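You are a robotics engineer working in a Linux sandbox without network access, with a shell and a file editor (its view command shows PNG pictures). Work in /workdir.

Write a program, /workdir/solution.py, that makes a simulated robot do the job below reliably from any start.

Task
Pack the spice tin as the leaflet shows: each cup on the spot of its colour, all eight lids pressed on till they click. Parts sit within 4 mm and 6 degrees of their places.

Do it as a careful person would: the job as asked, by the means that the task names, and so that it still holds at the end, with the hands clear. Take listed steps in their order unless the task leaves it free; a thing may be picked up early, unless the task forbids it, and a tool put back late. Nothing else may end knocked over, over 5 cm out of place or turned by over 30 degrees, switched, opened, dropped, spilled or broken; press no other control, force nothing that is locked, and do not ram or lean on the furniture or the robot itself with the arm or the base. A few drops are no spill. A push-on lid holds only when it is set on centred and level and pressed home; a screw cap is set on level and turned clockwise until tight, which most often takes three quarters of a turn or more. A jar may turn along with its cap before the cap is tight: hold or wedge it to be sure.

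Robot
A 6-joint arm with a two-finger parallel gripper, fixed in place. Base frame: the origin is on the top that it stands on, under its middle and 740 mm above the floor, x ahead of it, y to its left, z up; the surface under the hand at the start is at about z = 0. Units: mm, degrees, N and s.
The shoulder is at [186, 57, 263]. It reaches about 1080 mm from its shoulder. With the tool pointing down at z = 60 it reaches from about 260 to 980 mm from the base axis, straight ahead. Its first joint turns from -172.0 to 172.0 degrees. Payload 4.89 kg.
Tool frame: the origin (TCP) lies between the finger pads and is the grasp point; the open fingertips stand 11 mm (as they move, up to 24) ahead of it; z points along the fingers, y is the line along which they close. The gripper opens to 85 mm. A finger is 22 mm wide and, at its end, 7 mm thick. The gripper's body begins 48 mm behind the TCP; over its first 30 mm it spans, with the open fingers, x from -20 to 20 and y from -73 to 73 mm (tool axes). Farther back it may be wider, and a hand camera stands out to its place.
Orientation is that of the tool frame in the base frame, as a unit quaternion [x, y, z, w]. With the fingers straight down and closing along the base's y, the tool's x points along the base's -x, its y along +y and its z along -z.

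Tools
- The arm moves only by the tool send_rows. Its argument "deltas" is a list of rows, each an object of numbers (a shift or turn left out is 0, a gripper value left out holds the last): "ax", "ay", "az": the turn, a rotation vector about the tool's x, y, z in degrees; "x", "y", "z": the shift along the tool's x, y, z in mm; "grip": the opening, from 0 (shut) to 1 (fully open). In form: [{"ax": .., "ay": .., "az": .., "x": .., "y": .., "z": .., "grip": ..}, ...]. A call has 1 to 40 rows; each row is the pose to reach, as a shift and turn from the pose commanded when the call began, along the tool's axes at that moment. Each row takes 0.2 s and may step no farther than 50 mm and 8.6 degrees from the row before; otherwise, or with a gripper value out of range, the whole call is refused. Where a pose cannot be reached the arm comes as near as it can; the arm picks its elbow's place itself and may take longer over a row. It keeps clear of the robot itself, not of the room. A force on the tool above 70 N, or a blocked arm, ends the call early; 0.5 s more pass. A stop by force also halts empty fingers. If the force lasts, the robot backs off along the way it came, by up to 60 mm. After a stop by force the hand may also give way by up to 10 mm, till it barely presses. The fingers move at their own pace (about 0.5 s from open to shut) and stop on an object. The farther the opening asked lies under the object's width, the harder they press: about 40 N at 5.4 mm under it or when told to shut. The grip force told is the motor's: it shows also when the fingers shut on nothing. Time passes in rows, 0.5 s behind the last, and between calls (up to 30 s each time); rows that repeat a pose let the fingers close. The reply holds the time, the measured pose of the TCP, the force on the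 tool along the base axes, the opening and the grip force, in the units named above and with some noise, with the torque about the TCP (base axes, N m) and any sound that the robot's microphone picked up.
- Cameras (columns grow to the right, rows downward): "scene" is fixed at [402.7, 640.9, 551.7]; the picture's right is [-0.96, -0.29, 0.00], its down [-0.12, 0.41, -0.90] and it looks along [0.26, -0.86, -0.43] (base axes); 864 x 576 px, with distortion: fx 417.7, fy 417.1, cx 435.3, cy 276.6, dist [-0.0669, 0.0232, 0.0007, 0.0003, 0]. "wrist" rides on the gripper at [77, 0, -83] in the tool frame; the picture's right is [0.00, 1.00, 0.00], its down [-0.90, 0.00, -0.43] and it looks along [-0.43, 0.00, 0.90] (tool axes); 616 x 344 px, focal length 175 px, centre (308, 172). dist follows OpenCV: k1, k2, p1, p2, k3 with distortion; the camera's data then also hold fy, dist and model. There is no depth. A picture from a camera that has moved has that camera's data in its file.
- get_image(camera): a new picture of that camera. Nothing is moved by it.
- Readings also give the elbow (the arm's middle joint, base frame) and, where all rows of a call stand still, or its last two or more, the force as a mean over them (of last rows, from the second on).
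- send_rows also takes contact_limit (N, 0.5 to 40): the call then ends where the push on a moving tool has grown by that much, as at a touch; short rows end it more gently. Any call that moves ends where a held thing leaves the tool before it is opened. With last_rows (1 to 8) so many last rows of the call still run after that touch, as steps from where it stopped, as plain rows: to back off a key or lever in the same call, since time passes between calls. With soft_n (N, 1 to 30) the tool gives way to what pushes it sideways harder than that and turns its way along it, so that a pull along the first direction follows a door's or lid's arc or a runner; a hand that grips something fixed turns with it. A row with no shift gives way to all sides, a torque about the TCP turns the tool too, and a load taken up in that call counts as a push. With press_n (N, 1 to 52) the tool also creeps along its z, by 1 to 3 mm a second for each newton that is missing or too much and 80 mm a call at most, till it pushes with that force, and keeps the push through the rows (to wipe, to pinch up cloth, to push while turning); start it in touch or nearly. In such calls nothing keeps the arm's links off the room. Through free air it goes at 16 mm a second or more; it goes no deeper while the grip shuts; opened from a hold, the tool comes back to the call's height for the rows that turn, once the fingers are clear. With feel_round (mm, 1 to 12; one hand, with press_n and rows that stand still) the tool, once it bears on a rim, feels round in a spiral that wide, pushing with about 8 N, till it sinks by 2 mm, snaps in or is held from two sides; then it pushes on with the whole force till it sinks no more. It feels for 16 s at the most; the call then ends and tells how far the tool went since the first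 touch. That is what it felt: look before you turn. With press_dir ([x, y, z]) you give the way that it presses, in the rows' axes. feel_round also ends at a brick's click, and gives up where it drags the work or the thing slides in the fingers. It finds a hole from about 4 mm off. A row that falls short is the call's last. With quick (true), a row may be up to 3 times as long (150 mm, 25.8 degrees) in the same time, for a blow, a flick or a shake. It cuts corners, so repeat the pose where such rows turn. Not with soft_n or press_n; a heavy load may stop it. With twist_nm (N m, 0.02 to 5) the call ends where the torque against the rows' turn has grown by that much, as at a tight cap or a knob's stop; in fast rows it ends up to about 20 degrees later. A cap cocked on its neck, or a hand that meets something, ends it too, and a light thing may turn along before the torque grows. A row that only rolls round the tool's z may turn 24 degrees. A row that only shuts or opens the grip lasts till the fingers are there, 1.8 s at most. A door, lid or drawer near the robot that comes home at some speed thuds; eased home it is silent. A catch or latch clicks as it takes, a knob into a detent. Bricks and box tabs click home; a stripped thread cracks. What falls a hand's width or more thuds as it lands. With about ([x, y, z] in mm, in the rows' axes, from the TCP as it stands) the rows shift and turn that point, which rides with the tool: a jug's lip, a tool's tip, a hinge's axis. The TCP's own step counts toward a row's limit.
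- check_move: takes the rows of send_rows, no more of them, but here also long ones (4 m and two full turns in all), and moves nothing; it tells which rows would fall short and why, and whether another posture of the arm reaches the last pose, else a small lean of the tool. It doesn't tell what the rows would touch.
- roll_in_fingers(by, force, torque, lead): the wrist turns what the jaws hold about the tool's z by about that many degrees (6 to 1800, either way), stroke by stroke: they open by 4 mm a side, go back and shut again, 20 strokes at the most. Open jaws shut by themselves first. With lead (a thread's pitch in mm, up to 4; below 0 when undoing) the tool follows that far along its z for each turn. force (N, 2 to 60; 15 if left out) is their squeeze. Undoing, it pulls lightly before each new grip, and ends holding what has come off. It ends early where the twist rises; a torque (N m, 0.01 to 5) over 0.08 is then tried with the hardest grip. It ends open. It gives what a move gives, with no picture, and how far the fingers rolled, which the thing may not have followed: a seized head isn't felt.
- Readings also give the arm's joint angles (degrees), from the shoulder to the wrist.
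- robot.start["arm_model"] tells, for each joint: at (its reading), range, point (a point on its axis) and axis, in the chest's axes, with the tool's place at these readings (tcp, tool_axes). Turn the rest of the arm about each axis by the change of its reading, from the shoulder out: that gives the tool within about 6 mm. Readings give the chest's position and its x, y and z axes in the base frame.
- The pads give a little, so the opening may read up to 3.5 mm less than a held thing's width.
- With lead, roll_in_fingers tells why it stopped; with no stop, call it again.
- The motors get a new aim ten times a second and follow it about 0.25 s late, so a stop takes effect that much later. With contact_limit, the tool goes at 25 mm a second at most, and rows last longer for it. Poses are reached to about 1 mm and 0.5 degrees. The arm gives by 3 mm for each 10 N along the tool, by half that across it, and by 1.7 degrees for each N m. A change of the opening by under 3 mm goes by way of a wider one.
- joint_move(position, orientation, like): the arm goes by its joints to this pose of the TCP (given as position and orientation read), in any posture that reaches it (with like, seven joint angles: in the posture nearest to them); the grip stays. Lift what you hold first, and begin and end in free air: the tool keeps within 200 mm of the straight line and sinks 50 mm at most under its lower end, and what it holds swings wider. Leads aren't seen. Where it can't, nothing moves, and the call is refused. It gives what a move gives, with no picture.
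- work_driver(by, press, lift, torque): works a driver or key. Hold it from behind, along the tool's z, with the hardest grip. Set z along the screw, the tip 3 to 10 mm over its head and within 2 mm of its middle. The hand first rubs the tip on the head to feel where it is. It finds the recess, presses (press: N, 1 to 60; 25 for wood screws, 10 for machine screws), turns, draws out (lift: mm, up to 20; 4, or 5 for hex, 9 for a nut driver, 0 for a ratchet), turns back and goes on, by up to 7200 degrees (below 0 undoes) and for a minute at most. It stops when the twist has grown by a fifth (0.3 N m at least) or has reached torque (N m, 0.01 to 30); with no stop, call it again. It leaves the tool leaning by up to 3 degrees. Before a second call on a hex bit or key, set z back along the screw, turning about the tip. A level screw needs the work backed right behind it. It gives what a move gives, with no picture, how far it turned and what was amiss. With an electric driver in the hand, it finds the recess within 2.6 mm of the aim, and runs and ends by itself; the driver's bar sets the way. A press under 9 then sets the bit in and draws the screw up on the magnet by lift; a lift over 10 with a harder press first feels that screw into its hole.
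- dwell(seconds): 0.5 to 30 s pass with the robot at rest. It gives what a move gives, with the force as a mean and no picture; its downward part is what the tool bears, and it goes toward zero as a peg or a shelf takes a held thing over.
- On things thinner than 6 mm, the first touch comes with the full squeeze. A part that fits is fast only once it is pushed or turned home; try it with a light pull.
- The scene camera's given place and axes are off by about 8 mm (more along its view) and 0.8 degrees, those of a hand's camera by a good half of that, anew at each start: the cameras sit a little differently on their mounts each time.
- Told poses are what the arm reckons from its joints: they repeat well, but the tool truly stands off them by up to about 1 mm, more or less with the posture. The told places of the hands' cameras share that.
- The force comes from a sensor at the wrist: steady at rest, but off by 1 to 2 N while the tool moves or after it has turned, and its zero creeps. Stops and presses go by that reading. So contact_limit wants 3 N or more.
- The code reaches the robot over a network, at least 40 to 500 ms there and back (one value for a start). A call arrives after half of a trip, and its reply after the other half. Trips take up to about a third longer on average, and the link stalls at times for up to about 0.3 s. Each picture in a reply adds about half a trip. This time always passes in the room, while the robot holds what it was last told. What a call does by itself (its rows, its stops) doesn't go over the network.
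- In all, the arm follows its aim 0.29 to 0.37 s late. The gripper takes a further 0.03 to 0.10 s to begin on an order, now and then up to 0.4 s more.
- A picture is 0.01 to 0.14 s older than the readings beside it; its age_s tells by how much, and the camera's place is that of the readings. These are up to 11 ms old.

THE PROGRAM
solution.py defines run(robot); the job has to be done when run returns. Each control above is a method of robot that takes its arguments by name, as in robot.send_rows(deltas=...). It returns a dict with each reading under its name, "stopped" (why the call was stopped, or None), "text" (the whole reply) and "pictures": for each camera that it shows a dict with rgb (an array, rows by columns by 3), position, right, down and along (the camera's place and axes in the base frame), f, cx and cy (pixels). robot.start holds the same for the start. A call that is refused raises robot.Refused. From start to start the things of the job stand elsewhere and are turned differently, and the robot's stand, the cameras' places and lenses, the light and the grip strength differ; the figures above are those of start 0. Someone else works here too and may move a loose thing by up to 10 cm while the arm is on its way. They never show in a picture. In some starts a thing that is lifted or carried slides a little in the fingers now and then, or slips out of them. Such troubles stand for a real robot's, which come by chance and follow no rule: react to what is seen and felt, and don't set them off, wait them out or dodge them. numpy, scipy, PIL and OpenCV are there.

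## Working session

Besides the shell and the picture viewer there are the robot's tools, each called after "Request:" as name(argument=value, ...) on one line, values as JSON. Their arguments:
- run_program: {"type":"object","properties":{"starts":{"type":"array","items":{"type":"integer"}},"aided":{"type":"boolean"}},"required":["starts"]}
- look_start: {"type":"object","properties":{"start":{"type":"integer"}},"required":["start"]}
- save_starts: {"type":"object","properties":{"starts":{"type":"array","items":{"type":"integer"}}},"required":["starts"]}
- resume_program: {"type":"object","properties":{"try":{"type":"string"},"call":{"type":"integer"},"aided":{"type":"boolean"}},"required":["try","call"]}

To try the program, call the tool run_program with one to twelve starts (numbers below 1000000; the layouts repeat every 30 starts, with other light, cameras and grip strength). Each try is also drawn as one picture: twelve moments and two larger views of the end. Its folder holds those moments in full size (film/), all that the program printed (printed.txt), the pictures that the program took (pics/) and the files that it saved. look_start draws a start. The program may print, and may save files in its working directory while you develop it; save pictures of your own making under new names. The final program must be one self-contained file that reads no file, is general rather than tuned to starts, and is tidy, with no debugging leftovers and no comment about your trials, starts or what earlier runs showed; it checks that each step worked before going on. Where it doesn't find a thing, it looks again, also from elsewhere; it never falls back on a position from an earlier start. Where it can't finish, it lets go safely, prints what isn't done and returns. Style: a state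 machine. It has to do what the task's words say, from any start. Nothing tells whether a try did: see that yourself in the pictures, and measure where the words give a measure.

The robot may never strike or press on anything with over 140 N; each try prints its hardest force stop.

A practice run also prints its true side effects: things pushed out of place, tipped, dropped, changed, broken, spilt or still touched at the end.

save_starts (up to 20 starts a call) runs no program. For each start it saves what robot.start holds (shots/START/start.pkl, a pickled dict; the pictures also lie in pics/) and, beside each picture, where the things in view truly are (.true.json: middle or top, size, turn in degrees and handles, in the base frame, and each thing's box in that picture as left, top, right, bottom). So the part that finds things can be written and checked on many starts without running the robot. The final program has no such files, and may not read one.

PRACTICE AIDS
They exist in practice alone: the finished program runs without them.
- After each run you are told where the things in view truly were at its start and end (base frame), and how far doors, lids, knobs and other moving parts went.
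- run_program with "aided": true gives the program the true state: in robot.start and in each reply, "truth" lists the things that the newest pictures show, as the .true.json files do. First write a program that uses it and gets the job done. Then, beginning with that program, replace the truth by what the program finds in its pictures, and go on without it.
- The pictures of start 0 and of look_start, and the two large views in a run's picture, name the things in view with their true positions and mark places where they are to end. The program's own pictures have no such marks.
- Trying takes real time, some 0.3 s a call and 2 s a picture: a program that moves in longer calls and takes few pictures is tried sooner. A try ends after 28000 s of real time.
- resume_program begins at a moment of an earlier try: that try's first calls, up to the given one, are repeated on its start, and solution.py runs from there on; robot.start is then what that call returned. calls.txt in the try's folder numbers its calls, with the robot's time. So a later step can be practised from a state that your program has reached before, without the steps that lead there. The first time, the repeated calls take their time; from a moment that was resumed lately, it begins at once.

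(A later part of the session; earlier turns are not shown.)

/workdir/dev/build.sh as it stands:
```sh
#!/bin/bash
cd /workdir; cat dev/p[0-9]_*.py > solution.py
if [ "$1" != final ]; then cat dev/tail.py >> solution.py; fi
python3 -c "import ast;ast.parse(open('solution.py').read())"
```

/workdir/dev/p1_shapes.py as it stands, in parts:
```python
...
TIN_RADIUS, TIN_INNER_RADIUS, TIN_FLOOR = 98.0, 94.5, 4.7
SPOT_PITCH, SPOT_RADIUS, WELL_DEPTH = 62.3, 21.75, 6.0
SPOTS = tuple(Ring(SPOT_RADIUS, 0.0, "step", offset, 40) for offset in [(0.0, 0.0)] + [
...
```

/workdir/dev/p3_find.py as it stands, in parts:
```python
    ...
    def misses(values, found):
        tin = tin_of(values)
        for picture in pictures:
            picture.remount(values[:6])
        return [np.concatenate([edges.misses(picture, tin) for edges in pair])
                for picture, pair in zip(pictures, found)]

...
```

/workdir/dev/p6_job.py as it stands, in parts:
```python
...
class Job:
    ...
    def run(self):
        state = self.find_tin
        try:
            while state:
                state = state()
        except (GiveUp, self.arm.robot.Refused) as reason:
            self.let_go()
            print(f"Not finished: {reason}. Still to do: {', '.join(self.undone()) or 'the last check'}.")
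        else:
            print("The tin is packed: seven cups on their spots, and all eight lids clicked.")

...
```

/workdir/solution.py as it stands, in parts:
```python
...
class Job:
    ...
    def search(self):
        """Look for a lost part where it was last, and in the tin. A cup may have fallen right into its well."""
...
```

View /workdir/m.png

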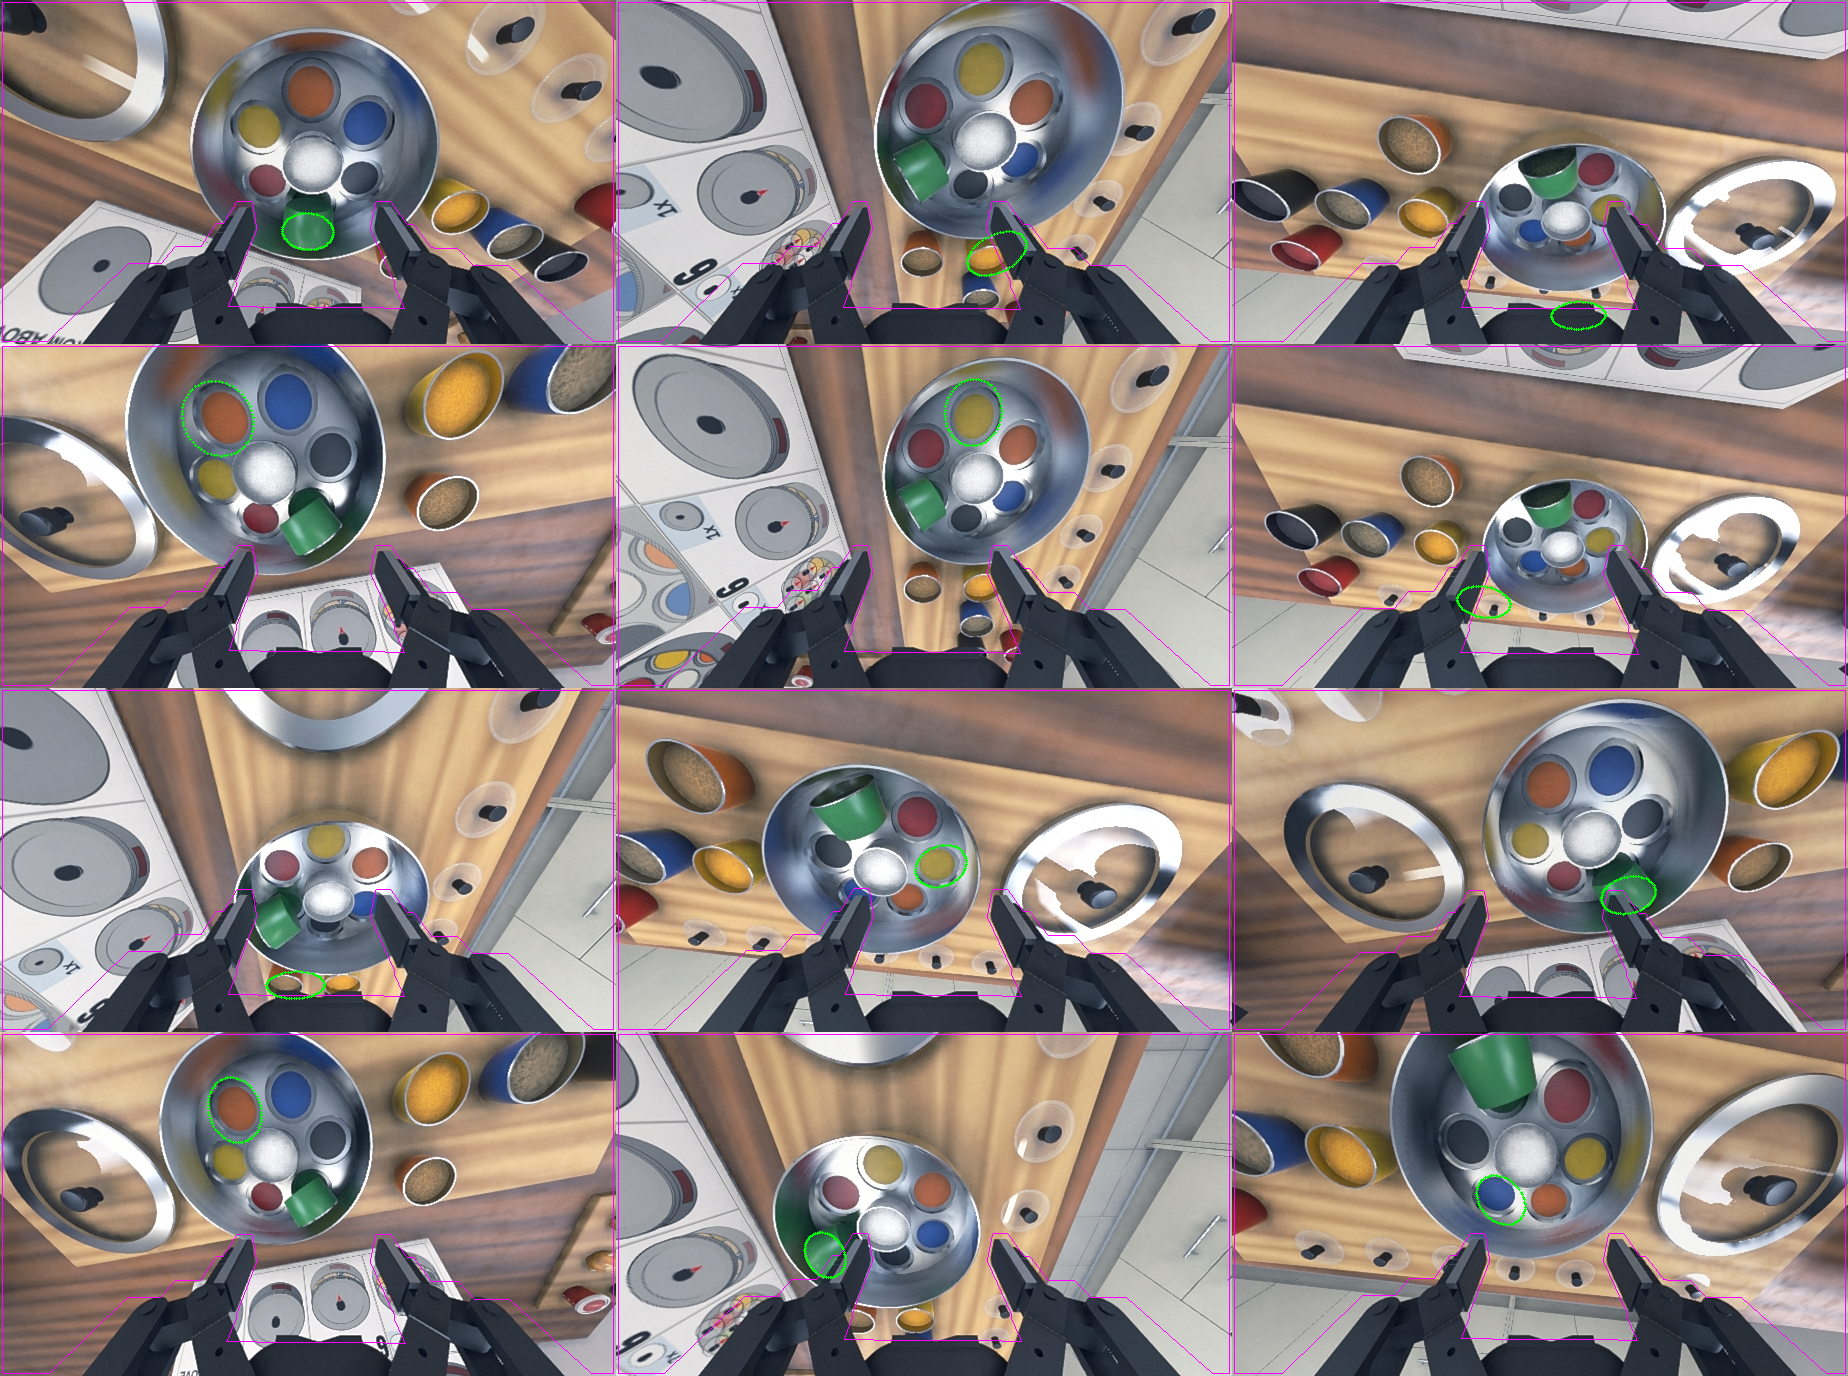

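```bash
cd /workdir; dev/build.sh final; python3 - <<'E'
import ast,re,collections
src=open('solution.py').read(); t=ast.parse(src)
names=collections.Counter()
for n in ast.walk(t):
    if isinstance(n,ast.Name) and isinstance(n.ctx,ast.Load): names[n.id]+=1
    if isinstance(n,ast.Attribute) and isinstance(n.ctx,ast.Load): names[n.attr]+=1
defs=set()
for n in ast.walk(t):
    if isinstance(n,(ast.FunctionDef,ast.ClassDef)): defs.add(n.name)
    if isinstance(n,ast.Name) and isinstance(n.ctx,ast.Store): defs.add(n.id)
    if isinstance(n,ast.Attribute) and isinstance(n.ctx,ast.Store): defs.add(n.attr)
    if isinstance(n,ast.alias): defs.add(n.asname or n.name)
    if isinstance(n,ast.arg): defs.add(n.arg)
print('unused:',sorted(d for d in defs if not names[d]))
print('long lines:',[i for i,l in enumerate(src.split('\n'),1) if len(l)>120])
print([l for l in src.split('\n') if re.search(r'truth|open\(|pickle|FAULT|print\(|trial|debug|imwrite|sleep',l)])
print(len(src.split('\n')),'lines')
E
grep -n '#' solution.py | grep -v -- '-----' | cut -c1-170
```

```text
unused: ['WELL_DEPTH', '_', '__init__']
long lines: []
['        values = least_squares(lambda trial: np.concatenate(misses(trial, found) + [trial / slack]), values,', '            print(f"Not finished: {reason}. Still to do: {\', \'.join(self.undone()) or \'the last check\'}.")', '            print("The tin is packed: seven cups on their spots, and all eight lids clicked.")', '            print(f"The hand could not be taken clear: {reason}")']
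1558 lines
23:# Shapes
31:    look: str  # "line": thin and bright; "step": any change of colour; "pale": paler inside
43:    columns: tuple  # (radius, depth under the top) of the upright cylinders that enclose it
44:    width: float  # where it is gripped
45:    depths: tuple  # how far under its top the fingertips may go, the surest grip first
46:    release_gap: float  # how much the fingers open to let it go
47:    seat: float  # height of its top over the tin's floor, when it is home
61:# The tin's reference point is the middle of its floor. Spot 0 is the middle one.
141:# Pictures and round edges
241:    in_view: np.ndarray  # for each ring, how many of its points could be looked at
275:    support: np.ndarray  # for each ring, the share of its points in view that lie on an edge
276:    in_view: np.ndarray  # for each ring, the share of its points that are in view
342:# Colours
345:# Shades (log red/green, log green/blue, log brightness) against the tin's white spot, in the
346:# leaflet's order: of the spots, of the cups' walls and of the spices in them.
397:# Finding the tin and the parts
400:SURE_RIM = 0.77  # the share of a cup's rim that has to lie on a bright line
624:# The arm
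734:            # What is left between the aim and the reading at rest is in part a drift of the aim.
744:# Room for the hand
766:        self.columns = np.array(columns, float).reshape(-1, 4)  # x, y, radius, top
774:        # The leaflet and other things may stand beyond the ground that the parts cover.
802:# What is known of the table
810:    grain: float = math.inf  # the size of a pixel in the picture that gave the pose
812:    astray: bool = False  # it doesn't stand level on the board
822:        self.ground = circle(tin.point, TIN_RADIUS)  # points that are known to lie over the board
824:        self.cups = {}  # spot: the place of the cup's middle on the tin's floor
825:        self.lids = set()  # the spots whose lids have clicked
882:    # -- Loose parts
955:    # -- The tin and what is in it
1036:# Choosing a grasp
1041:TIGHTEST = -1.5  # the least clearance that will do: the boxes round the fingers are a little too large
1103:# The job
1107:SIDES = (0.0, 100.0, -100.0)  # headings to look from
1122:        self.kind = self.colour = self.spot = None  # the step in hand
1124:        self.hold = None  # the pose of the held part in the tool's frame
1125:        self.gripped = None  # a picture of it, as it was gripped
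1127:        self.doubted = []  # the kinds and spots of packed parts that didn't show as seated
1142:    # -- Bookkeeping
1185:    # -- Moving and looking
1318:    # -- States: getting to know the table
1370:    # -- States: one step of the leaflet
1404:        upward = UP - goal.axes[2, 1] * goal.axes[:, 1]  # as steep as the planes of the finger pads allow
1505:    # -- States: troubles
```

```bash
cd /workdir; python3 - <<'E'
p='dev/p1_shapes.py'; s=open(p).read()
s=s.replace("SPOT_PITCH, SPOT_RADIUS, WELL_DEPTH = 62.3, 21.75, 6.0","SPOT_PITCH, SPOT_RADIUS = 62.3, 21.75"); open(p,'w').write(s)
p='dev/p3_find.py'; s=open(p).read()
s=s.replace("lambda trial: np.concatenate(misses(trial, found) + [trial / slack])","lambda guess: np.concatenate(misses(guess, found) + [guess / slack])"); open(p,'w').write(s)
p='dev/p6_job.py'; s=open(p).read()
s=s.replace("except (GiveUp, self.arm.robot.Refused) as reason:","except (GiveUp, ValueError, self.arm.robot.Refused) as reason:"); open(p,'w').write(s)
E
dev/build.sh final; mkdir -p dev/old/v5; cp dev/p[0-9]_*.py dev/old/v5/; cp solution.py dev/old/v5_final.py; tail -8 solution.py; python3 -c "import solution; print('ok')"; rm -rf __pycache__; md5sum solution.py
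```

```text
def step_name(kind, colour):
    return {CUP: f"the {colour} cup", LID: f"the lid of the {colour} cup", COVER: "the large lid"}[kind]


def run(robot):
    Job(robot).run()
ok
71038d5dd7ee30e8c74db2aaa808a988  solution.py
```

Request:
run_program(starts=[213])

```text
start 213: the program ran to its end; ended at 500 s after 291 calls; force stops 0; side effects: none; picture: runs/024_start213/film.png
truly, at the start (base frame, mm): spice tin middle [699.0, -28.0, 42.0], turned -178.0 degrees; white spice cup middle [1045.0, -83.0, 30.0], turned -178.0 degrees; yellow spice cup middle [863.0, 2.0, 30.0], turned -178.0 degrees; red spice cup middle [1040.0, 97.0, 30.0], turned -178.0 degrees; green spice cup middle [955.0, -85.0, 30.0], turned -178.0 degrees; black spice cup middle [1043.0, 7.0, 30.0], turned -178.0 degrees; blue spice cup middle [953.0, 5.0, 30.0], turned -178.0 degrees; orange spice cup middle [865.0, -88.0, 30.0], turned -178.0 degrees; small clear lid middle [964.0, 148.0, 22.0], turned -178.0 degrees; small clear lid middle [874.0, 145.0, 22.0], turned -178.0 degrees; small clear lid middle [784.0, 143.0, 22.0], turned -178.0 degrees; small clear lid middle [694.0, 140.0, 22.0], turned -178.0 degrees; small clear lid middle [604.0, 138.0, 22.0], turned -178.0 degrees; small clear lid middle [514.0, 135.0, 22.0], turned -178.0 degrees; small clear lid middle [424.0, 133.0, 22.0], turned -178.0 degrees; large window lid middle [449.0, -35.0, 31.0], turned -178.0 degrees
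truly, at the end (base frame, mm): spice tin middle [699.0, -28.0, 42.0], turned -178.0 degrees; white spice cup middle [700.0, -27.0, 34.0], turned -178.0 degrees; yellow spice cup middle [637.0, -28.0, 34.0], turned -177.0 degrees; red spice cup middle [670.0, -83.0, 34.0], turned 65.0 degrees; green spice cup middle [732.0, -81.0, 34.0], turned -178.0 degrees; black spice cup middle [763.0, -25.0, 34.0], turned -178.0 degrees; blue spice cup middle [728.0, 28.0, 34.0], turned -178.0 degrees; orange spice cup middle [667.0, 26.0, 34.0], turned -177.0 degrees; small clear lid middle [728.0, 28.0, 58.0], turned -178.0 degrees; small clear lid middle [637.0, -28.0, 58.0], turned -178.0 degrees; small clear lid middle [732.0, -81.0, 58.0], turned -178.0 degrees; small clear lid middle [700.0, -27.0, 58.0], turned -178.0 degrees; small clear lid middle [670.0, -83.0, 58.0], turned -178.0 degrees; small clear lid middle [667.0, 26.0, 58.0], turned -178.0 degrees; small clear lid middle [763.0, -25.0, 58.0], turned -178.0 degrees; large window lid middle [699.0, -28.0, 81.0], turned -178.0 degrees
The tin is packed: seven cups on their spots, and all eight lids clicked.
```

Request:
run_program(starts=[300,1231,2462,3694,4925,6156,7387,8618,9849,11080,12311,13542])

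```text
start 300: the program ran to its end; ended at 499 s after 301 calls; force stops 0; side effects: none; picture: runs/025_start300/film.png
truly, at the start (base frame, mm): spice tin middle [700.0, -35.0, 42.0], turned -180.0 degrees; white spice cup middle [1045.0, -100.0, 30.0], turned -180.0 degrees; yellow spice cup middle [865.0, -10.0, 30.0], turned -180.0 degrees; red spice cup middle [1045.0, 80.0, 30.0], turned -180.0 degrees; green spice cup middle [955.0, -100.0, 30.0], turned -180.0 degrees; black spice cup middle [1045.0, -10.0, 30.0], turned -180.0 degrees; blue spice cup middle [955.0, -10.0, 30.0], turned -180.0 degrees; orange spice cup middle [865.0, -100.0, 30.0], turned -180.0 degrees; small clear lid middle [970.0, 133.0, 22.0], turned -180.0 degrees; small clear lid middle [880.0, 133.0, 22.0], turned -180.0 degrees; small clear lid middle [790.0, 133.0, 22.0], turned -180.0 degrees; small clear lid middle [700.0, 133.0, 22.0], turned -180.0 degrees; small clear lid middle [610.0, 133.0, 22.0], turned -180.0 degrees; small clear lid middle [520.0, 133.0, 22.0], turned -180.0 degrees; small clear lid middle [430.0, 133.0, 22.0], turned -180.0 degrees; large window lid middle [450.0, -35.0, 31.0], turned 180.0 degrees
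truly, at the end (base frame, mm): spice tin middle [700.0, -35.0, 42.0], turned -180.0 degrees; white spice cup middle [701.0, -35.0, 34.0], turned 175.0 degrees; yellow spice cup middle [638.0, -36.0, 34.0], turned -153.0 degrees; red spice cup middle [669.0, -90.0, 34.0], turned 40.0 degrees; green spice cup middle [732.0, -90.0, 34.0], turned -180.0 degrees; black spice cup middle [764.0, -35.0, 34.0], turned 176.0 degrees; blue spice cup middle [732.0, 19.0, 34.0], turned -179.0 degrees; orange spice cup middle [670.0, 18.0, 34.0], turned -179.0 degrees; small clear lid middle [732.0, 19.0, 58.0], turned 180.0 degrees; small clear lid middle [638.0, -36.0, 58.0], turned 180.0 degrees; small clear lid middle [732.0, -90.0, 58.0], turned -179.0 degrees; small clear lid middle [701.0, -35.0, 58.0], turned 180.0 degrees; small clear lid middle [669.0, -90.0, 58.0], turned -180.0 degrees; small clear lid middle [670.0, 18.0, 58.0], turned -180.0 degrees; small clear lid middle [764.0, -35.0, 58.0], turned -180.0 degrees; large window lid middle [700.0, -35.0, 81.0], turned -180.0 degrees
The tin is packed: seven cups on their spots, and all eight lids clicked.

start 1231: the program ran to its end; ended at 484 s after 301 calls; force stops 0; side effects: none; picture: runs/025_start1231/film.png
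truly, at the start (base frame, mm): spice tin middle [699.0, -24.0, 42.0], turned 179.0 degrees; white spice cup middle [1042.0, -97.0, 30.0], turned 179.0 degrees; yellow spice cup middle [865.0, -3.0, 30.0], turned 179.0 degrees; red spice cup middle [1047.0, 83.0, 30.0], turned 179.0 degrees; green spice cup middle [952.0, -95.0, 30.0], turned 179.0 degrees; black spice cup middle [1045.0, -7.0, 30.0], turned 179.0 degrees; blue spice cup middle [955.0, -5.0, 30.0], turned 179.0 degrees; orange spice cup middle [862.0, -93.0, 30.0], turned 179.0 degrees; small clear lid middle [973.0, 137.0, 22.0], turned 179.0 degrees; small clear lid middle [883.0, 140.0, 22.0], turned 179.0 degrees; small clear lid middle [793.0, 142.0, 22.0], turned 179.0 degrees; small clear lid middle [703.0, 144.0, 22.0], turned 179.0 degrees; small clear lid middle [613.0, 146.0, 22.0], turned 179.0 degrees; small clear lid middle [523.0, 148.0, 22.0], turned 179.0 degrees; small clear lid middle [433.0, 150.0, 22.0], turned 179.0 degrees; large window lid middle [449.0, -18.0, 31.0], turned 179.0 degrees
truly, at the end (base frame, mm): spice tin middle [699.0, -24.0, 42.0], turned 179.0 degrees; white spice cup middle [701.0, -24.0, 34.0], turned 178.0 degrees; yellow spice cup middle [637.0, -23.0, 34.0], turned 179.0 degrees; red spice cup middle [667.0, -78.0, 34.0], turned 38.0 degrees; green spice cup middle [730.0, -79.0, 34.0], turned 179.0 degrees; black spice cup middle [763.0, -25.0, 34.0], turned 179.0 degrees; blue spice cup middle [733.0, 29.0, 34.0], turned 175.0 degrees; orange spice cup middle [670.0, 31.0, 34.0], turned 178.0 degrees; small clear lid middle [733.0, 29.0, 58.0], turned 178.0 degrees; small clear lid middle [637.0, -23.0, 58.0], turned 179.0 degrees; small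 clear lid middle [730.0, -79.0, 58.0], turned 175.0 degrees; small clear lid middle [701.0, -24.0, 58.0], turned 179.0 degrees; small clear lid middle [667.0, -78.0, 58.0], turned 179.0 degrees; small clear lid middle [670.0, 31.0, 58.0], turned 178.0 degrees; small clear lid middle [763.0, -25.0, 58.0], turned 179.0 degrees; large window lid middle [699.0, -24.0, 81.0], turned 179.0 degrees
The tin is packed: seven cups on their spots, and all eight lids clicked.

start 2462: the program ran to its end; ended at 533 s after 300 calls; force stops 0; side effects: none; picture: runs/025_start2462/film.png
truly, at the start (base frame, mm): spice tin middle [700.0, -35.0, 42.0], turned -180.0 degrees; white spice cup middle [1045.0, -100.0, 30.0], turned -180.0 degrees; yellow spice cup middle [865.0, -10.0, 30.0], turned -180.0 degrees; red spice cup middle [1045.0, 80.0, 30.0], turned -180.0 degrees; green spice cup middle [955.0, -100.0, 30.0], turned -180.0 degrees; black spice cup middle [1045.0, -10.0, 30.0], turned -180.0 degrees; blue spice cup middle [955.0, -10.0, 30.0], turned -180.0 degrees; orange spice cup middle [865.0, -100.0, 30.0], turned -180.0 degrees; small clear lid middle [970.0, 133.0, 22.0], turned -180.0 degrees; small clear lid middle [880.0, 133.0, 22.0], turned -180.0 degrees; small clear lid middle [790.0, 133.0, 22.0], turned -180.0 degrees; small clear lid middle [700.0, 133.0, 22.0], turned -180.0 degrees; small clear lid middle [610.0, 133.0, 22.0], turned -180.0 degrees; small clear lid middle [520.0, 133.0, 22.0], turned -180.0 degrees; small clear lid middle [430.0, 133.0, 22.0], turned -180.0 degrees; large window lid middle [450.0, -35.0, 31.0], turned 180.0 degrees
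truly, at the end (base frame, mm): spice tin middle [700.0, -35.0, 42.0], turned -180.0 degrees; white spice cup middle [702.0, -35.0, 34.0], turned 180.0 degrees; yellow spice cup middle [638.0, -36.0, 34.0], turned -178.0 degrees; red spice cup middle [670.0, -89.0, 34.0], turned 52.0 degrees; green spice cup middle [732.0, -89.0, 34.0], turned 180.0 degrees; black spice cup middle [764.0, -35.0, 34.0], turned 180.0 degrees; blue spice cup middle [732.0, 19.0, 34.0], turned -179.0 degrees; orange spice cup middle [670.0, 19.0, 34.0], turned -179.0 degrees; small clear lid middle [732.0, 19.0, 58.0], turned 179.0 degrees; small clear lid middle [638.0, -36.0, 58.0], turned -180.0 degrees; small clear lid middle [732.0, -89.0, 58.0], turned 180.0 degrees; small clear lid middle [702.0, -35.0, 58.0], turned 180.0 degrees; small clear lid middle [670.0, -89.0, 58.0], turned 180.0 degrees; small clear lid middle [670.0, 19.0, 58.0], turned -175.0 degrees; small clear lid middle [764.0, -35.0, 58.0], turned 180.0 degrees; large window lid middle [700.0, -35.0, 81.0], turned 180.0 degrees
The tin is packed: seven cups on their spots, and all eight lids clicked.

start 3694: the program ran to its end; ended at 399 s after 187 calls; force stops 0; side effects: none; picture: runs/025_start3694/film.png
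truly, at the start (base frame, mm): spice tin middle [700.0, -35.0, 42.0], turned -180.0 degrees; white spice cup middle [1045.0, -100.0, 30.0], turned -180.0 degrees; yellow spice cup middle [865.0, -10.0, 30.0], turned -180.0 degrees; red spice cup middle [1045.0, 80.0, 30.0], turned -180.0 degrees; green spice cup middle [955.0, -100.0, 30.0], turned -180.0 degrees; black spice cup middle [1045.0, -10.0, 30.0], turned -180.0 degrees; blue spice cup middle [955.0, -10.0, 30.0], turned -180.0 degrees; orange spice cup middle [865.0, -100.0, 30.0], turned -180.0 degrees; small clear lid middle [970.0, 133.0, 22.0], turned -180.0 degrees; small clear lid middle [880.0, 133.0, 22.0], turned -180.0 degrees; small clear lid middle [790.0, 133.0, 22.0], turned -180.0 degrees; small clear lid middle [700.0, 133.0, 22.0], turned -180.0 degrees; small clear lid middle [610.0, 133.0, 22.0], turned -180.0 degrees; small clear lid middle [520.0, 133.0, 22.0], turned -180.0 degrees; small clear lid middle [430.0, 133.0, 22.0], turned -180.0 degrees; large window lid middle [450.0, -35.0, 31.0], turned 180.0 degrees
truly, at the end (base frame, mm): spice tin middle [700.0, -35.0, 42.0], turned -180.0 degrees; white spice cup middle [700.0, -36.0, 34.0], turned -180.0 degrees; yellow spice cup middle [865.0, -10.0, 30.0], turned 180.0 degrees; red spice cup middle [1011.0, 64.0, 40.0], turned 122.0 degrees; green spice cup middle [731.0, -89.0, 34.0], turned 124.0 degrees; black spice cup middle [1045.0, -10.0, 30.0], turned 180.0 degrees; blue spice cup middle [955.0, -10.0, 30.0], turned 180.0 degrees; orange spice cup middle [865.0, -100.0, 30.0], turned 180.0 degrees; small clear lid middle [970.0, 133.0, 22.0], turned 179.0 degrees; small clear lid middle [880.0, 133.0, 22.0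], turned 180.0 degrees; small clear lid middle [790.0, 133.0, 22.0], turned 180.0 degrees; small clear lid middle [700.0, 133.0, 22.0], turned 180.0 degrees; small clear lid middle [610.0, 133.0, 22.0], turned 180.0 degrees; small clear lid middle [520.0, 133.0, 22.0], turned 180.0 degrees; small clear lid middle [430.0, 133.0, 22.0], turned 180.0 degrees; large window lid middle [450.0, -35.0, 31.0], turned 180.0 degrees
Not finished: 3 tries to find the loose parts were not enough (the red cup). Still to do: the red cup, the yellow cup, the orange cup, the blue cup, the black cup, the lid of the white cup, the lid of the green cup, the lid of the red cup, the lid of the yellow cup, the lid of the orange cup, the lid of the blue cup, the lid of the black cup, the large lid.

start 4925: the program ran to its end; ended at 516 s after 291 calls; force stops 0; side effects: none; picture: runs/025_start4925/film.png
truly, at the start (base frame, mm): spice tin middle [703.0, -26.0, 42.0], turned -180.0 degrees; white spice cup middle [1048.0, -90.0, 30.0], turned -180.0 degrees; yellow spice cup middle [868.0, -1.0, 30.0], turned -180.0 degrees; red spice cup middle [1048.0, 90.0, 30.0], turned -180.0 degrees; green spice cup middle [958.0, -91.0, 30.0], turned -180.0 degrees; black spice cup middle [1048.0, 0.0, 30.0], turned -180.0 degrees; blue spice cup middle [958.0, -1.0, 30.0], turned -180.0 degrees; orange spice cup middle [868.0, -91.0, 30.0], turned -180.0 degrees; small clear lid middle [972.0, 143.0, 22.0], turned -180.0 degrees; small clear lid middle [882.0, 142.0, 22.0], turned -180.0 degrees; small clear lid middle [792.0, 142.0, 22.0], turned -180.0 degrees; small clear lid middle [702.0, 142.0, 22.0], turned -180.0 degrees; small clear lid middle [613.0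, 142.0, 22.0], turned -180.0 degrees; small clear lid middle [523.0, 141.0, 22.0], turned -180.0 degrees; small clear lid middle [433.0, 141.0, 22.0], turned -180.0 degrees; large window lid middle [453.0, -27.0, 31.0], turned -180.0 degrees
truly, at the end (base frame, mm): spice tin middle [703.0, -26.0, 42.0], turned -180.0 degrees; white spice cup middle [705.0, -26.0, 34.0], turned 180.0 degrees; yellow spice cup middle [641.0, -27.0, 34.0], turned -179.0 degrees; red spice cup middle [673.0, -80.0, 34.0], turned 29.0 degrees; green spice cup middle [736.0, -81.0, 34.0], turned 180.0 degrees; black spice cup middle [766.0, -27.0, 34.0], turned 180.0 degrees; blue spice cup middle [736.0, 28.0, 34.0], turned -179.0 degrees; orange spice cup middle [673.0, 28.0, 34.0], turned -179.0 degrees; small clear lid middle [736.0, 28.0, 58.0], turned 180.0 degrees; small clear lid middle [641.0, -27.0, 58.0], turned -180.0 degrees; small clear lid middle [736.0, -81.0, 58.0], turned -180.0 degrees; small clear lid middle [705.0, -26.0, 58.0], turned -180.0 degrees; small clear lid middle [673.0, -80.0, 58.0], turned -180.0 degrees; small clear lid middle [673.0, 28.0, 58.0], turned -180.0 degrees; small clear lid middle [766.0, -27.0, 58.0], turned 180.0 degrees; large window lid middle [703.0, -26.0, 81.0], turned -180.0 degrees
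The tin is packed: seven cups on their spots, and all eight lids clicked.

start 6156: the program ran to its end; ended at 536 s after 301 calls; force stops 0; side effects: none; picture: runs/025_start6156/film.png
truly, at the start (base frame, mm): spice tin middle [702.0, -17.0, 42.0], turned 179.0 degrees; white spice cup middle [1046.0, -88.0, 30.0], turned 179.0 degrees; yellow spice cup middle [867.0, 5.0, 30.0], turned 179.0 degrees; red spice cup middle [1049.0, 92.0, 30.0], turned 179.0 degrees; green spice cup middle [956.0, -86.0, 30.0], turned 179.0 degrees; black spice cup middle [1047.0, 2.0, 30.0], turned 179.0 degrees; blue spice cup middle [957.0, 4.0, 30.0], turned 179.0 degrees; orange spice cup middle [866.0, -85.0, 30.0], turned 179.0 degrees; small clear lid middle [975.0, 146.0, 22.0], turned 179.0 degrees; small clear lid middle [885.0, 148.0, 22.0], turned 179.0 degrees; small clear lid middle [795.0, 149.0, 22.0], turned 179.0 degrees; small clear lid middle [705.0, 151.0, 22.0], turned 179.0 degrees; small clear lid middle [615.0, 152.0, 22.0], turned 179.0 degrees; small clear lid middle [525.0, 153.0, 22.0], turned 179.0 degrees; small clear lid middle [435.0, 155.0, 22.0], turned 179.0 degrees; large window lid middle [452.0, -14.0, 31.0], turned 179.0 degrees
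truly, at the end (base frame, mm): spice tin middle [702.0, -18.0, 42.0], turned 179.0 degrees; white spice cup middle [703.0, -18.0, 34.0], turned 178.0 degrees; yellow spice cup middle [640.0, -16.0, 34.0], turned 179.0 degrees; red spice cup middle [670.0, -72.0, 34.0], turned 58.0 degrees; green spice cup middle [733.0, -73.0, 34.0], turned 179.0 degrees; black spice cup middle [766.0, -19.0, 34.0], turned 179.0 degrees; blue spice cup middle [735.0, 36.0, 34.0], turned 180.0 degrees; orange spice cup middle [673.0, 38.0, 34.0], turned -180.0 degrees; small clear lid middle [735.0, 36.0, 58.0], turned 179.0 degrees; small clear lid middle [640.0, -16.0, 58.0], turned 175.0 degrees; small clear lid middle [733.0, -73.0, 58.0], turned 179.0 degrees; small clear lid middle [703.0, -18.0, 58.0], turned 179.0 degrees; small clear lid middle [670.0, -72.0, 58.0], turned 179.0 degrees; small clear lid middle [673.0, 38.0, 58.0], turned 179.0 degrees; small clear lid middle [766.0, -19.0, 58.0], turned 179.0 degrees; large window lid middle [702.0, -18.0, 81.0], turned 179.0 degrees
The tin is packed: seven cups on their spots, and all eight lids clicked.

start 7387: the program ran to its end; ended at 493 s after 310 calls; force stops 0; side effects: none; picture: runs/025_start7387/film.png
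truly, at the start (base frame, mm): spice tin middle [699.0, -19.0, 42.0], turned -179.0 degrees; white spice cup middle [1045.0, -80.0, 30.0], turned -179.0 degrees; yellow spice cup middle [863.0, 8.0, 30.0], turned -179.0 degrees; red spice cup middle [1042.0, 100.0, 30.0], turned -179.0 degrees; green spice cup middle [955.0, -81.0, 30.0], turned -179.0 degrees; black spice cup middle [1043.0, 10.0, 30.0], turned -179.0 degrees; blue spice cup middle [953.0, 9.0, 30.0], turned -179.0 degrees; orange spice cup middle [865.0, -82.0, 30.0], turned -179.0 degrees; small clear lid middle [967.0, 152.0, 22.0], turned -179.0 degrees; small clear lid middle [877.0, 151.0, 22.0], turned -179.0 degrees; small clear lid middle [787.0, 150.0, 22.0], turned -179.0 degrees; small clear lid middle [697.0, 149.0, 22.0], turned -179.0 degrees; small clear lid middle [607.0, 147.0, 22.0], turned -179.0 degrees; small clear lid middle [517.0, 146.0, 22.0], turned -179.0 degrees; small clear lid middle [427.0, 145.0, 22.0], turned -179.0 degrees; large window lid middle [449.0, -23.0, 31.0], turned -179.0 degrees
truly, at the end (base frame, mm): spice tin middle [699.0, -19.0, 42.0], turned -179.0 degrees; white spice cup middle [700.0, -19.0, 34.0], turned -180.0 degrees; yellow spice cup middle [637.0, -20.0, 34.0], turned -178.0 degrees; red spice cup middle [669.0, -75.0, 34.0], turned 45.0 degrees; green spice cup middle [731.0, -74.0, 34.0], turned -180.0 degrees; black spice cup middle [762.0, -18.0, 34.0], turned -179.0 degrees; blue spice cup middle [731.0, 36.0, 34.0], turned -170.0 degrees; orange spice cup middle [668.0, 35.0, 34.0], turned -179.0 degrees; small clear lid middle [731.0, 36.0, 58.0], turned -179.0 degrees; small clear lid middle [637.0, -20.0, 58.0], turned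 -179.0 degrees; small clear lid middle [731.0, -74.0, 58.0], turned -179.0 degrees; small clear lid middle [700.0, -19.0, 58.0], turned -179.0 degrees; small clear lid middle [669.0, -75.0, 58.0], turned -179.0 degrees; small clear lid middle [668.0, 35.0, 58.0], turned -174.0 degrees; small clear lid middle [762.0, -18.0, 58.0], turned 173.0 degrees; large window lid middle [699.0, -19.0, 81.0], turned -179.0 degrees
The tin is packed: seven cups on their spots, and all eight lids clicked.

start 8618: the program ran to its end; ended at 492 s after 290 calls; force stops 0; side effects: none; picture: runs/025_start8618/film.png
truly, at the start (base frame, mm): spice tin middle [702.0, -29.0, 42.0], turned -178.0 degrees; white spice cup middle [1050.0, -79.0, 30.0], turned -178.0 degrees; yellow spice cup middle [866.0, 3.0, 30.0], turned -178.0 degrees; red spice cup middle [1042.0, 100.0, 30.0], turned -178.0 degrees; green spice cup middle [960.0, -83.0, 30.0], turned -178.0 degrees; black spice cup middle [1046.0, 10.0, 30.0], turned -178.0 degrees; blue spice cup middle [956.0, 7.0, 30.0], turned -178.0 degrees; orange spice cup middle [870.0, -87.0, 30.0], turned -178.0 degrees; small clear lid middle [965.0, 150.0, 22.0], turned -178.0 degrees; small clear lid middle [875.0, 146.0, 22.0], turned -178.0 degrees; small clear lid middle [785.0, 143.0, 22.0], turned -178.0 degrees; small clear lid middle [695.0, 139.0, 22.0], turned -178.0 degrees; small clear lid middle [605.0, 135.0, 22.0], turned -178.0 degrees; small clear lid middle [515.0, 131.0, 22.0], turned -178.0 degrees; small clear lid middle [425.0, 128.0, 22.0], turned -178.0 degrees; large window lid middle [452.0, -39.0, 31.0], turned -178.0 degrees
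truly, at the end (base frame, mm): spice tin middle [702.0, -29.0, 42.0], turned -178.0 degrees; white spice cup middle [702.0, -30.0, 34.0], turned -177.0 degrees; yellow spice cup middle [640.0, -31.0, 34.0], turned -177.0 degrees; red spice cup middle [674.0, -85.0, 34.0], turned 53.0 degrees; green spice cup middle [736.0, -83.0, 34.0], turned -179.0 degrees; black spice cup middle [766.0, -27.0, 34.0], turned -177.0 degrees; blue spice cup middle [732.0, 26.0, 34.0], turned -177.0 degrees; orange spice cup middle [670.0, 23.0, 34.0], turned -177.0 degrees; small clear lid middle [732.0, 26.0, 58.0], turned -177.0 degrees; small clear lid middle [640.0, -31.0, 58.0], turned -178.0 degrees; small clear lid middle [736.0, -83.0, 58.0], turned -177.0 degrees; small clear lid middle [702.0, -30.0, 58.0], turned -178.0 degrees; small clear lid middle [674.0, -85.0, 58.0], turned -178.0 degrees; small clear lid middle [670.0, 23.0, 58.0], turned -178.0 degrees; small clear lid middle [766.0, -27.0, 58.0], turned -175.0 degrees; large window lid middle [702.0, -29.0, 81.0], turned -178.0 degrees
The tin is packed: seven cups on their spots, and all eight lids clicked.

start 9849: the program ran to its end; ended at 536 s after 313 calls; force stops 0; side effects: none; picture: runs/025_start9849/film.png
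truly, at the start (base frame, mm): spice tin middle [697.0, -30.0, 42.0], turned -180.0 degrees; white spice cup middle [1042.0, -95.0, 30.0], turned -180.0 degrees; yellow spice cup middle [862.0, -5.0, 30.0], turned -180.0 degrees; red spice cup middle [1042.0, 85.0, 30.0], turned -180.0 degrees; green spice cup middle [952.0, -95.0, 30.0], turned -180.0 degrees; black spice cup middle [1042.0, -5.0, 30.0], turned -180.0 degrees; blue spice cup middle [952.0, -5.0, 30.0], turned -180.0 degrees; orange spice cup middle [862.0, -95.0, 30.0], turned -180.0 degrees; small clear lid middle [967.0, 138.0, 22.0], turned -180.0 degrees; small clear lid middle [877.0, 138.0, 22.0], turned -180.0 degrees; small clear lid middle [787.0, 138.0, 22.0], turned -180.0 degrees; small clear lid middle [697.0, 138.0, 22.0], turned -180.0 degrees; small clear lid middle [607.0, 138.0, 22.0], turned -180.0 degrees; small clear lid middle [517.0, 138.0, 22.0], turned -180.0 degrees; small clear lid middle [427.0, 138.0, 22.0], turned -180.0 degrees; large window lid middle [447.0, -30.0, 31.0], turned -180.0 degrees
truly, at the end (base frame, mm): spice tin middle [732.0, -55.0, 42.0], turned 180.0 degrees; white spice cup middle [734.0, -55.0, 34.0], turned 180.0 degrees; yellow spice cup middle [671.0, -54.0, 34.0], turned 170.0 degrees; red spice cup middle [701.0, -110.0, 34.0], turned 50.0 degrees; green spice cup middle [764.0, -108.0, 34.0], turned -180.0 degrees; black spice cup middle [796.0, -55.0, 34.0], turned -180.0 degrees; blue spice cup middle [765.0, 0.0, 34.0], turned -179.0 degrees; orange spice cup middle [702.0, 0.0, 34.0], turned 150.0 degrees; small clear lid middle [702.0, 0.0, 58.0], turned -180.0 degrees; small clear lid middle [701.0, -110.0, 58.0], turned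 180.0 degrees; small clear lid middle [734.0, -55.0, 58.0], turned -180.0 degrees; small clear lid middle [764.0, -108.0, 58.0], turned 180.0 degrees; small clear lid middle [671.0, -54.0, 58.0], turned -180.0 degrees; small clear lid middle [765.0, 0.0, 58.0], turned -180.0 degrees; small clear lid middle [796.0, -55.0, 58.0], turned -180.0 degrees; large window lid middle [732.0, -55.0, 81.0], turned -180.0 degrees
The tin is packed: seven cups on their spots, and all eight lids clicked.

start 11080: the program ran to its end; ended at 590 s after 291 calls; force stops 0; side effects: none; picture: runs/025_start11080/film.png
truly, at the start (base frame, mm): spice tin middle [703.0, -28.0, 42.0], turned 178.0 degrees; white spice cup middle [1046.0, -105.0, 30.0], turned 178.0 degrees; yellow spice cup middle [869.0, -8.0, 30.0], turned 178.0 degrees; red spice cup middle [1052.0, 75.0, 30.0], turned 178.0 degrees; green spice cup middle [956.0, -101.0, 30.0], turned 178.0 degrees; black spice cup middle [1049.0, -15.0, 30.0], turned 178.0 degrees; blue spice cup middle [959.0, -11.0, 30.0], turned 178.0 degrees; orange spice cup middle [866.0, -98.0, 30.0], turned 178.0 degrees; small clear lid middle [979.0, 131.0, 22.0], turned 178.0 degrees; small clear lid middle [889.0, 134.0, 22.0], turned 178.0 degrees; small clear lid middle [799.0, 137.0, 22.0], turned 178.0 degrees; small clear lid middle [709.0, 140.0, 22.0], turned 178.0 degrees; small clear lid middle [619.0, 143.0, 22.0], turned 178.0 degrees; small clear lid middle [529.0, 146.0, 22.0], turned 178.0 degrees; small clear lid middle [439.0, 149.0, 22.0], turned 178.0 degrees; large window lid middle [454.0, -19.0, 31.0], turned 178.0 degrees
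truly, at the end (base frame, mm): spice tin middle [704.0, -28.0, 42.0], turned 178.0 degrees; white spice cup middle [705.0, -28.0, 34.0], turned 178.0 degrees; yellow spice cup middle [642.0, -25.0, 34.0], turned 178.0 degrees; red spice cup middle [672.0, -81.0, 34.0], turned 57.0 degrees; green spice cup middle [734.0, -83.0, 34.0], turned 178.0 degrees; black spice cup middle [767.0, -29.0, 34.0], turned 179.0 degrees; blue spice cup middle [737.0, 26.0, 34.0], turned 179.0 degrees; orange spice cup middle [676.0, 28.0, 34.0], turned 177.0 degrees; small clear lid middle [737.0, 26.0, 58.0], turned 178.0 degrees; small clear lid middle [642.0, -25.0, 58.0], turned 178.0 degrees; small clear lid middle [734.0, -83.0, 58.0], turned 178.0 degrees; small clear lid middle [705.0, -28.0, 58.0], turned 178.0 degrees; small clear lid middle [672.0, -81.0, 58.0], turned 178.0 degrees; small clear lid middle [676.0, 28.0, 58.0], turned 178.0 degrees; small clear lid middle [767.0, -29.0, 58.0], turned 178.0 degrees; large window lid middle [704.0, -28.0, 81.0], turned 178.0 degrees
The tin is packed: seven cups on their spots, and all eight lids clicked.

start 12311: the program ran to its end; ended at 535 s after 291 calls; force stops 0; side effects: none; picture: runs/025_start12311/film.png
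truly, at the start (base frame, mm): spice tin middle [701.0, -29.0, 42.0], turned 178.0 degrees; white spice cup middle [1044.0, -104.0, 30.0], turned 178.0 degrees; yellow spice cup middle [866.0, -9.0, 30.0], turned 178.0 degrees; red spice cup middle [1049.0, 75.0, 30.0], turned 178.0 degrees; green spice cup middle [954.0, -102.0, 30.0], turned 178.0 degrees; black spice cup middle [1046.0, -14.0, 30.0], turned 178.0 degrees; blue spice cup middle [956.0, -12.0, 30.0], turned 178.0 degrees; orange spice cup middle [864.0, -99.0, 30.0], turned 178.0 degrees; small clear lid middle [976.0, 131.0, 22.0], turned 178.0 degrees; small clear lid middle [886.0, 133.0, 22.0], turned 178.0 degrees; small clear lid middle [796.0, 136.0, 22.0], turned 178.0 degrees; small clear lid middle [706.0, 139.0, 22.0], turned 178.0 degrees; small clear lid middle [616.0, 141.0, 22.0], turned 178.0 degrees; small clear lid middle [526.0, 144.0, 22.0], turned 178.0 degrees; small clear lid middle [436.0, 147.0, 22.0], turned 178.0 degrees; large window lid middle [451.0, -22.0, 31.0], turned 178.0 degrees
truly, at the end (base frame, mm): spice tin middle [701.0, -29.0, 42.0], turned 178.0 degrees; white spice cup middle [702.0, -29.0, 34.0], turned 177.0 degrees; yellow spice cup middle [639.0, -28.0, 34.0], turned 148.0 degrees; red spice cup middle [669.0, -82.0, 34.0], turned 38.0 degrees; green spice cup middle [731.0, -84.0, 34.0], turned 179.0 degrees; black spice cup middle [765.0, -31.0, 34.0], turned 178.0 degrees; blue spice cup middle [733.0, 24.0, 34.0], turned 179.0 degrees; orange spice cup middle [673.0, 26.0, 34.0], turned 161.0 degrees; small clear lid middle [733.0, 24.0, 58.0], turned 178.0 degrees; small clear lid middle [639.0, -28.0, 58.0], turned 178.0 degrees;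 small clear lid middle [731.0, -84.0, 58.0], turned 178.0 degrees; small clear lid middle [702.0, -29.0, 58.0], turned 179.0 degrees; small clear lid middle [669.0, -82.0, 58.0], turned 178.0 degrees; small clear lid middle [673.0, 26.0, 58.0], turned 178.0 degrees; small clear lid middle [765.0, -31.0, 58.0], turned 178.0 degrees; large window lid middle [701.0, -29.0, 81.0], turned 178.0 degrees
The tin is packed: seven cups on their spots, and all eight lids clicked.

start 13542: the program ran to its end; ended at 555 s after 293 calls; force stops 0; side effects: none; picture: runs/025_start13542/film.png
truly, at the start (base frame, mm): spice tin middle [700.0, -35.0, 42.0], turned -180.0 degrees; white spice cup middle [1045.0, -100.0, 30.0], turned -180.0 degrees; yellow spice cup middle [865.0, -10.0, 30.0], turned -180.0 degrees; red spice cup middle [1045.0, 80.0, 30.0], turned -180.0 degrees; green spice cup middle [955.0, -100.0, 30.0], turned -180.0 degrees; black spice cup middle [1045.0, -10.0, 30.0], turned -180.0 degrees; blue spice cup middle [955.0, -10.0, 30.0], turned -180.0 degrees; orange spice cup middle [865.0, -100.0, 30.0], turned -180.0 degrees; small clear lid middle [970.0, 133.0, 22.0], turned -180.0 degrees; small clear lid middle [880.0, 133.0, 22.0], turned -180.0 degrees; small clear lid middle [790.0, 133.0, 22.0], turned -180.0 degrees; small clear lid middle [700.0, 133.0, 22.0], turned -180.0 degrees; small clear lid middle [610.0, 133.0, 22.0], turned -180.0 degrees; small clear lid middle [520.0, 133.0, 22.0], turned -180.0 degrees; small clear lid middle [430.0, 133.0, 22.0], turned -180.0 degrees; large window lid middle [450.0, -35.0, 31.0], turned 180.0 degrees
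truly, at the end (base frame, mm): spice tin middle [700.0, -35.0, 42.0], turned -180.0 degrees; white spice cup middle [702.0, -35.0, 34.0], turned 180.0 degrees; yellow spice cup middle [639.0, -36.0, 34.0], turned -179.0 degrees; red spice cup middle [669.0, -90.0, 34.0], turned 40.0 degrees; green spice cup middle [732.0, -90.0, 34.0], turned -180.0 degrees; black spice cup middle [764.0, -35.0, 34.0], turned -150.0 degrees; blue spice cup middle [732.0, 19.0, 34.0], turned -178.0 degrees; orange spice cup middle [670.0, 19.0, 34.0], turned -179.0 degrees; small clear lid middle [732.0, 19.0, 58.0], turned -180.0 degrees; small clear lid middle [639.0, -36.0, 58.0], turned 180.0 degrees; small clear lid middle [732.0, -90.0, 58.0], turned -180.0 degrees; small clear lid middle [702.0, -35.0, 58.0], turned 180.0 degrees; small clear lid middle [669.0, -90.0, 58.0], turned -180.0 degrees; small clear lid middle [670.0, 19.0, 58.0], turned -180.0 degrees; small clear lid middle [764.0, -35.0, 58.0], turned -180.0 degrees; large window lid middle [700.0, -35.0, 81.0], turned -180.0 degrees
The tin is packed: seven cups on their spots, and all eight lids clicked.
```

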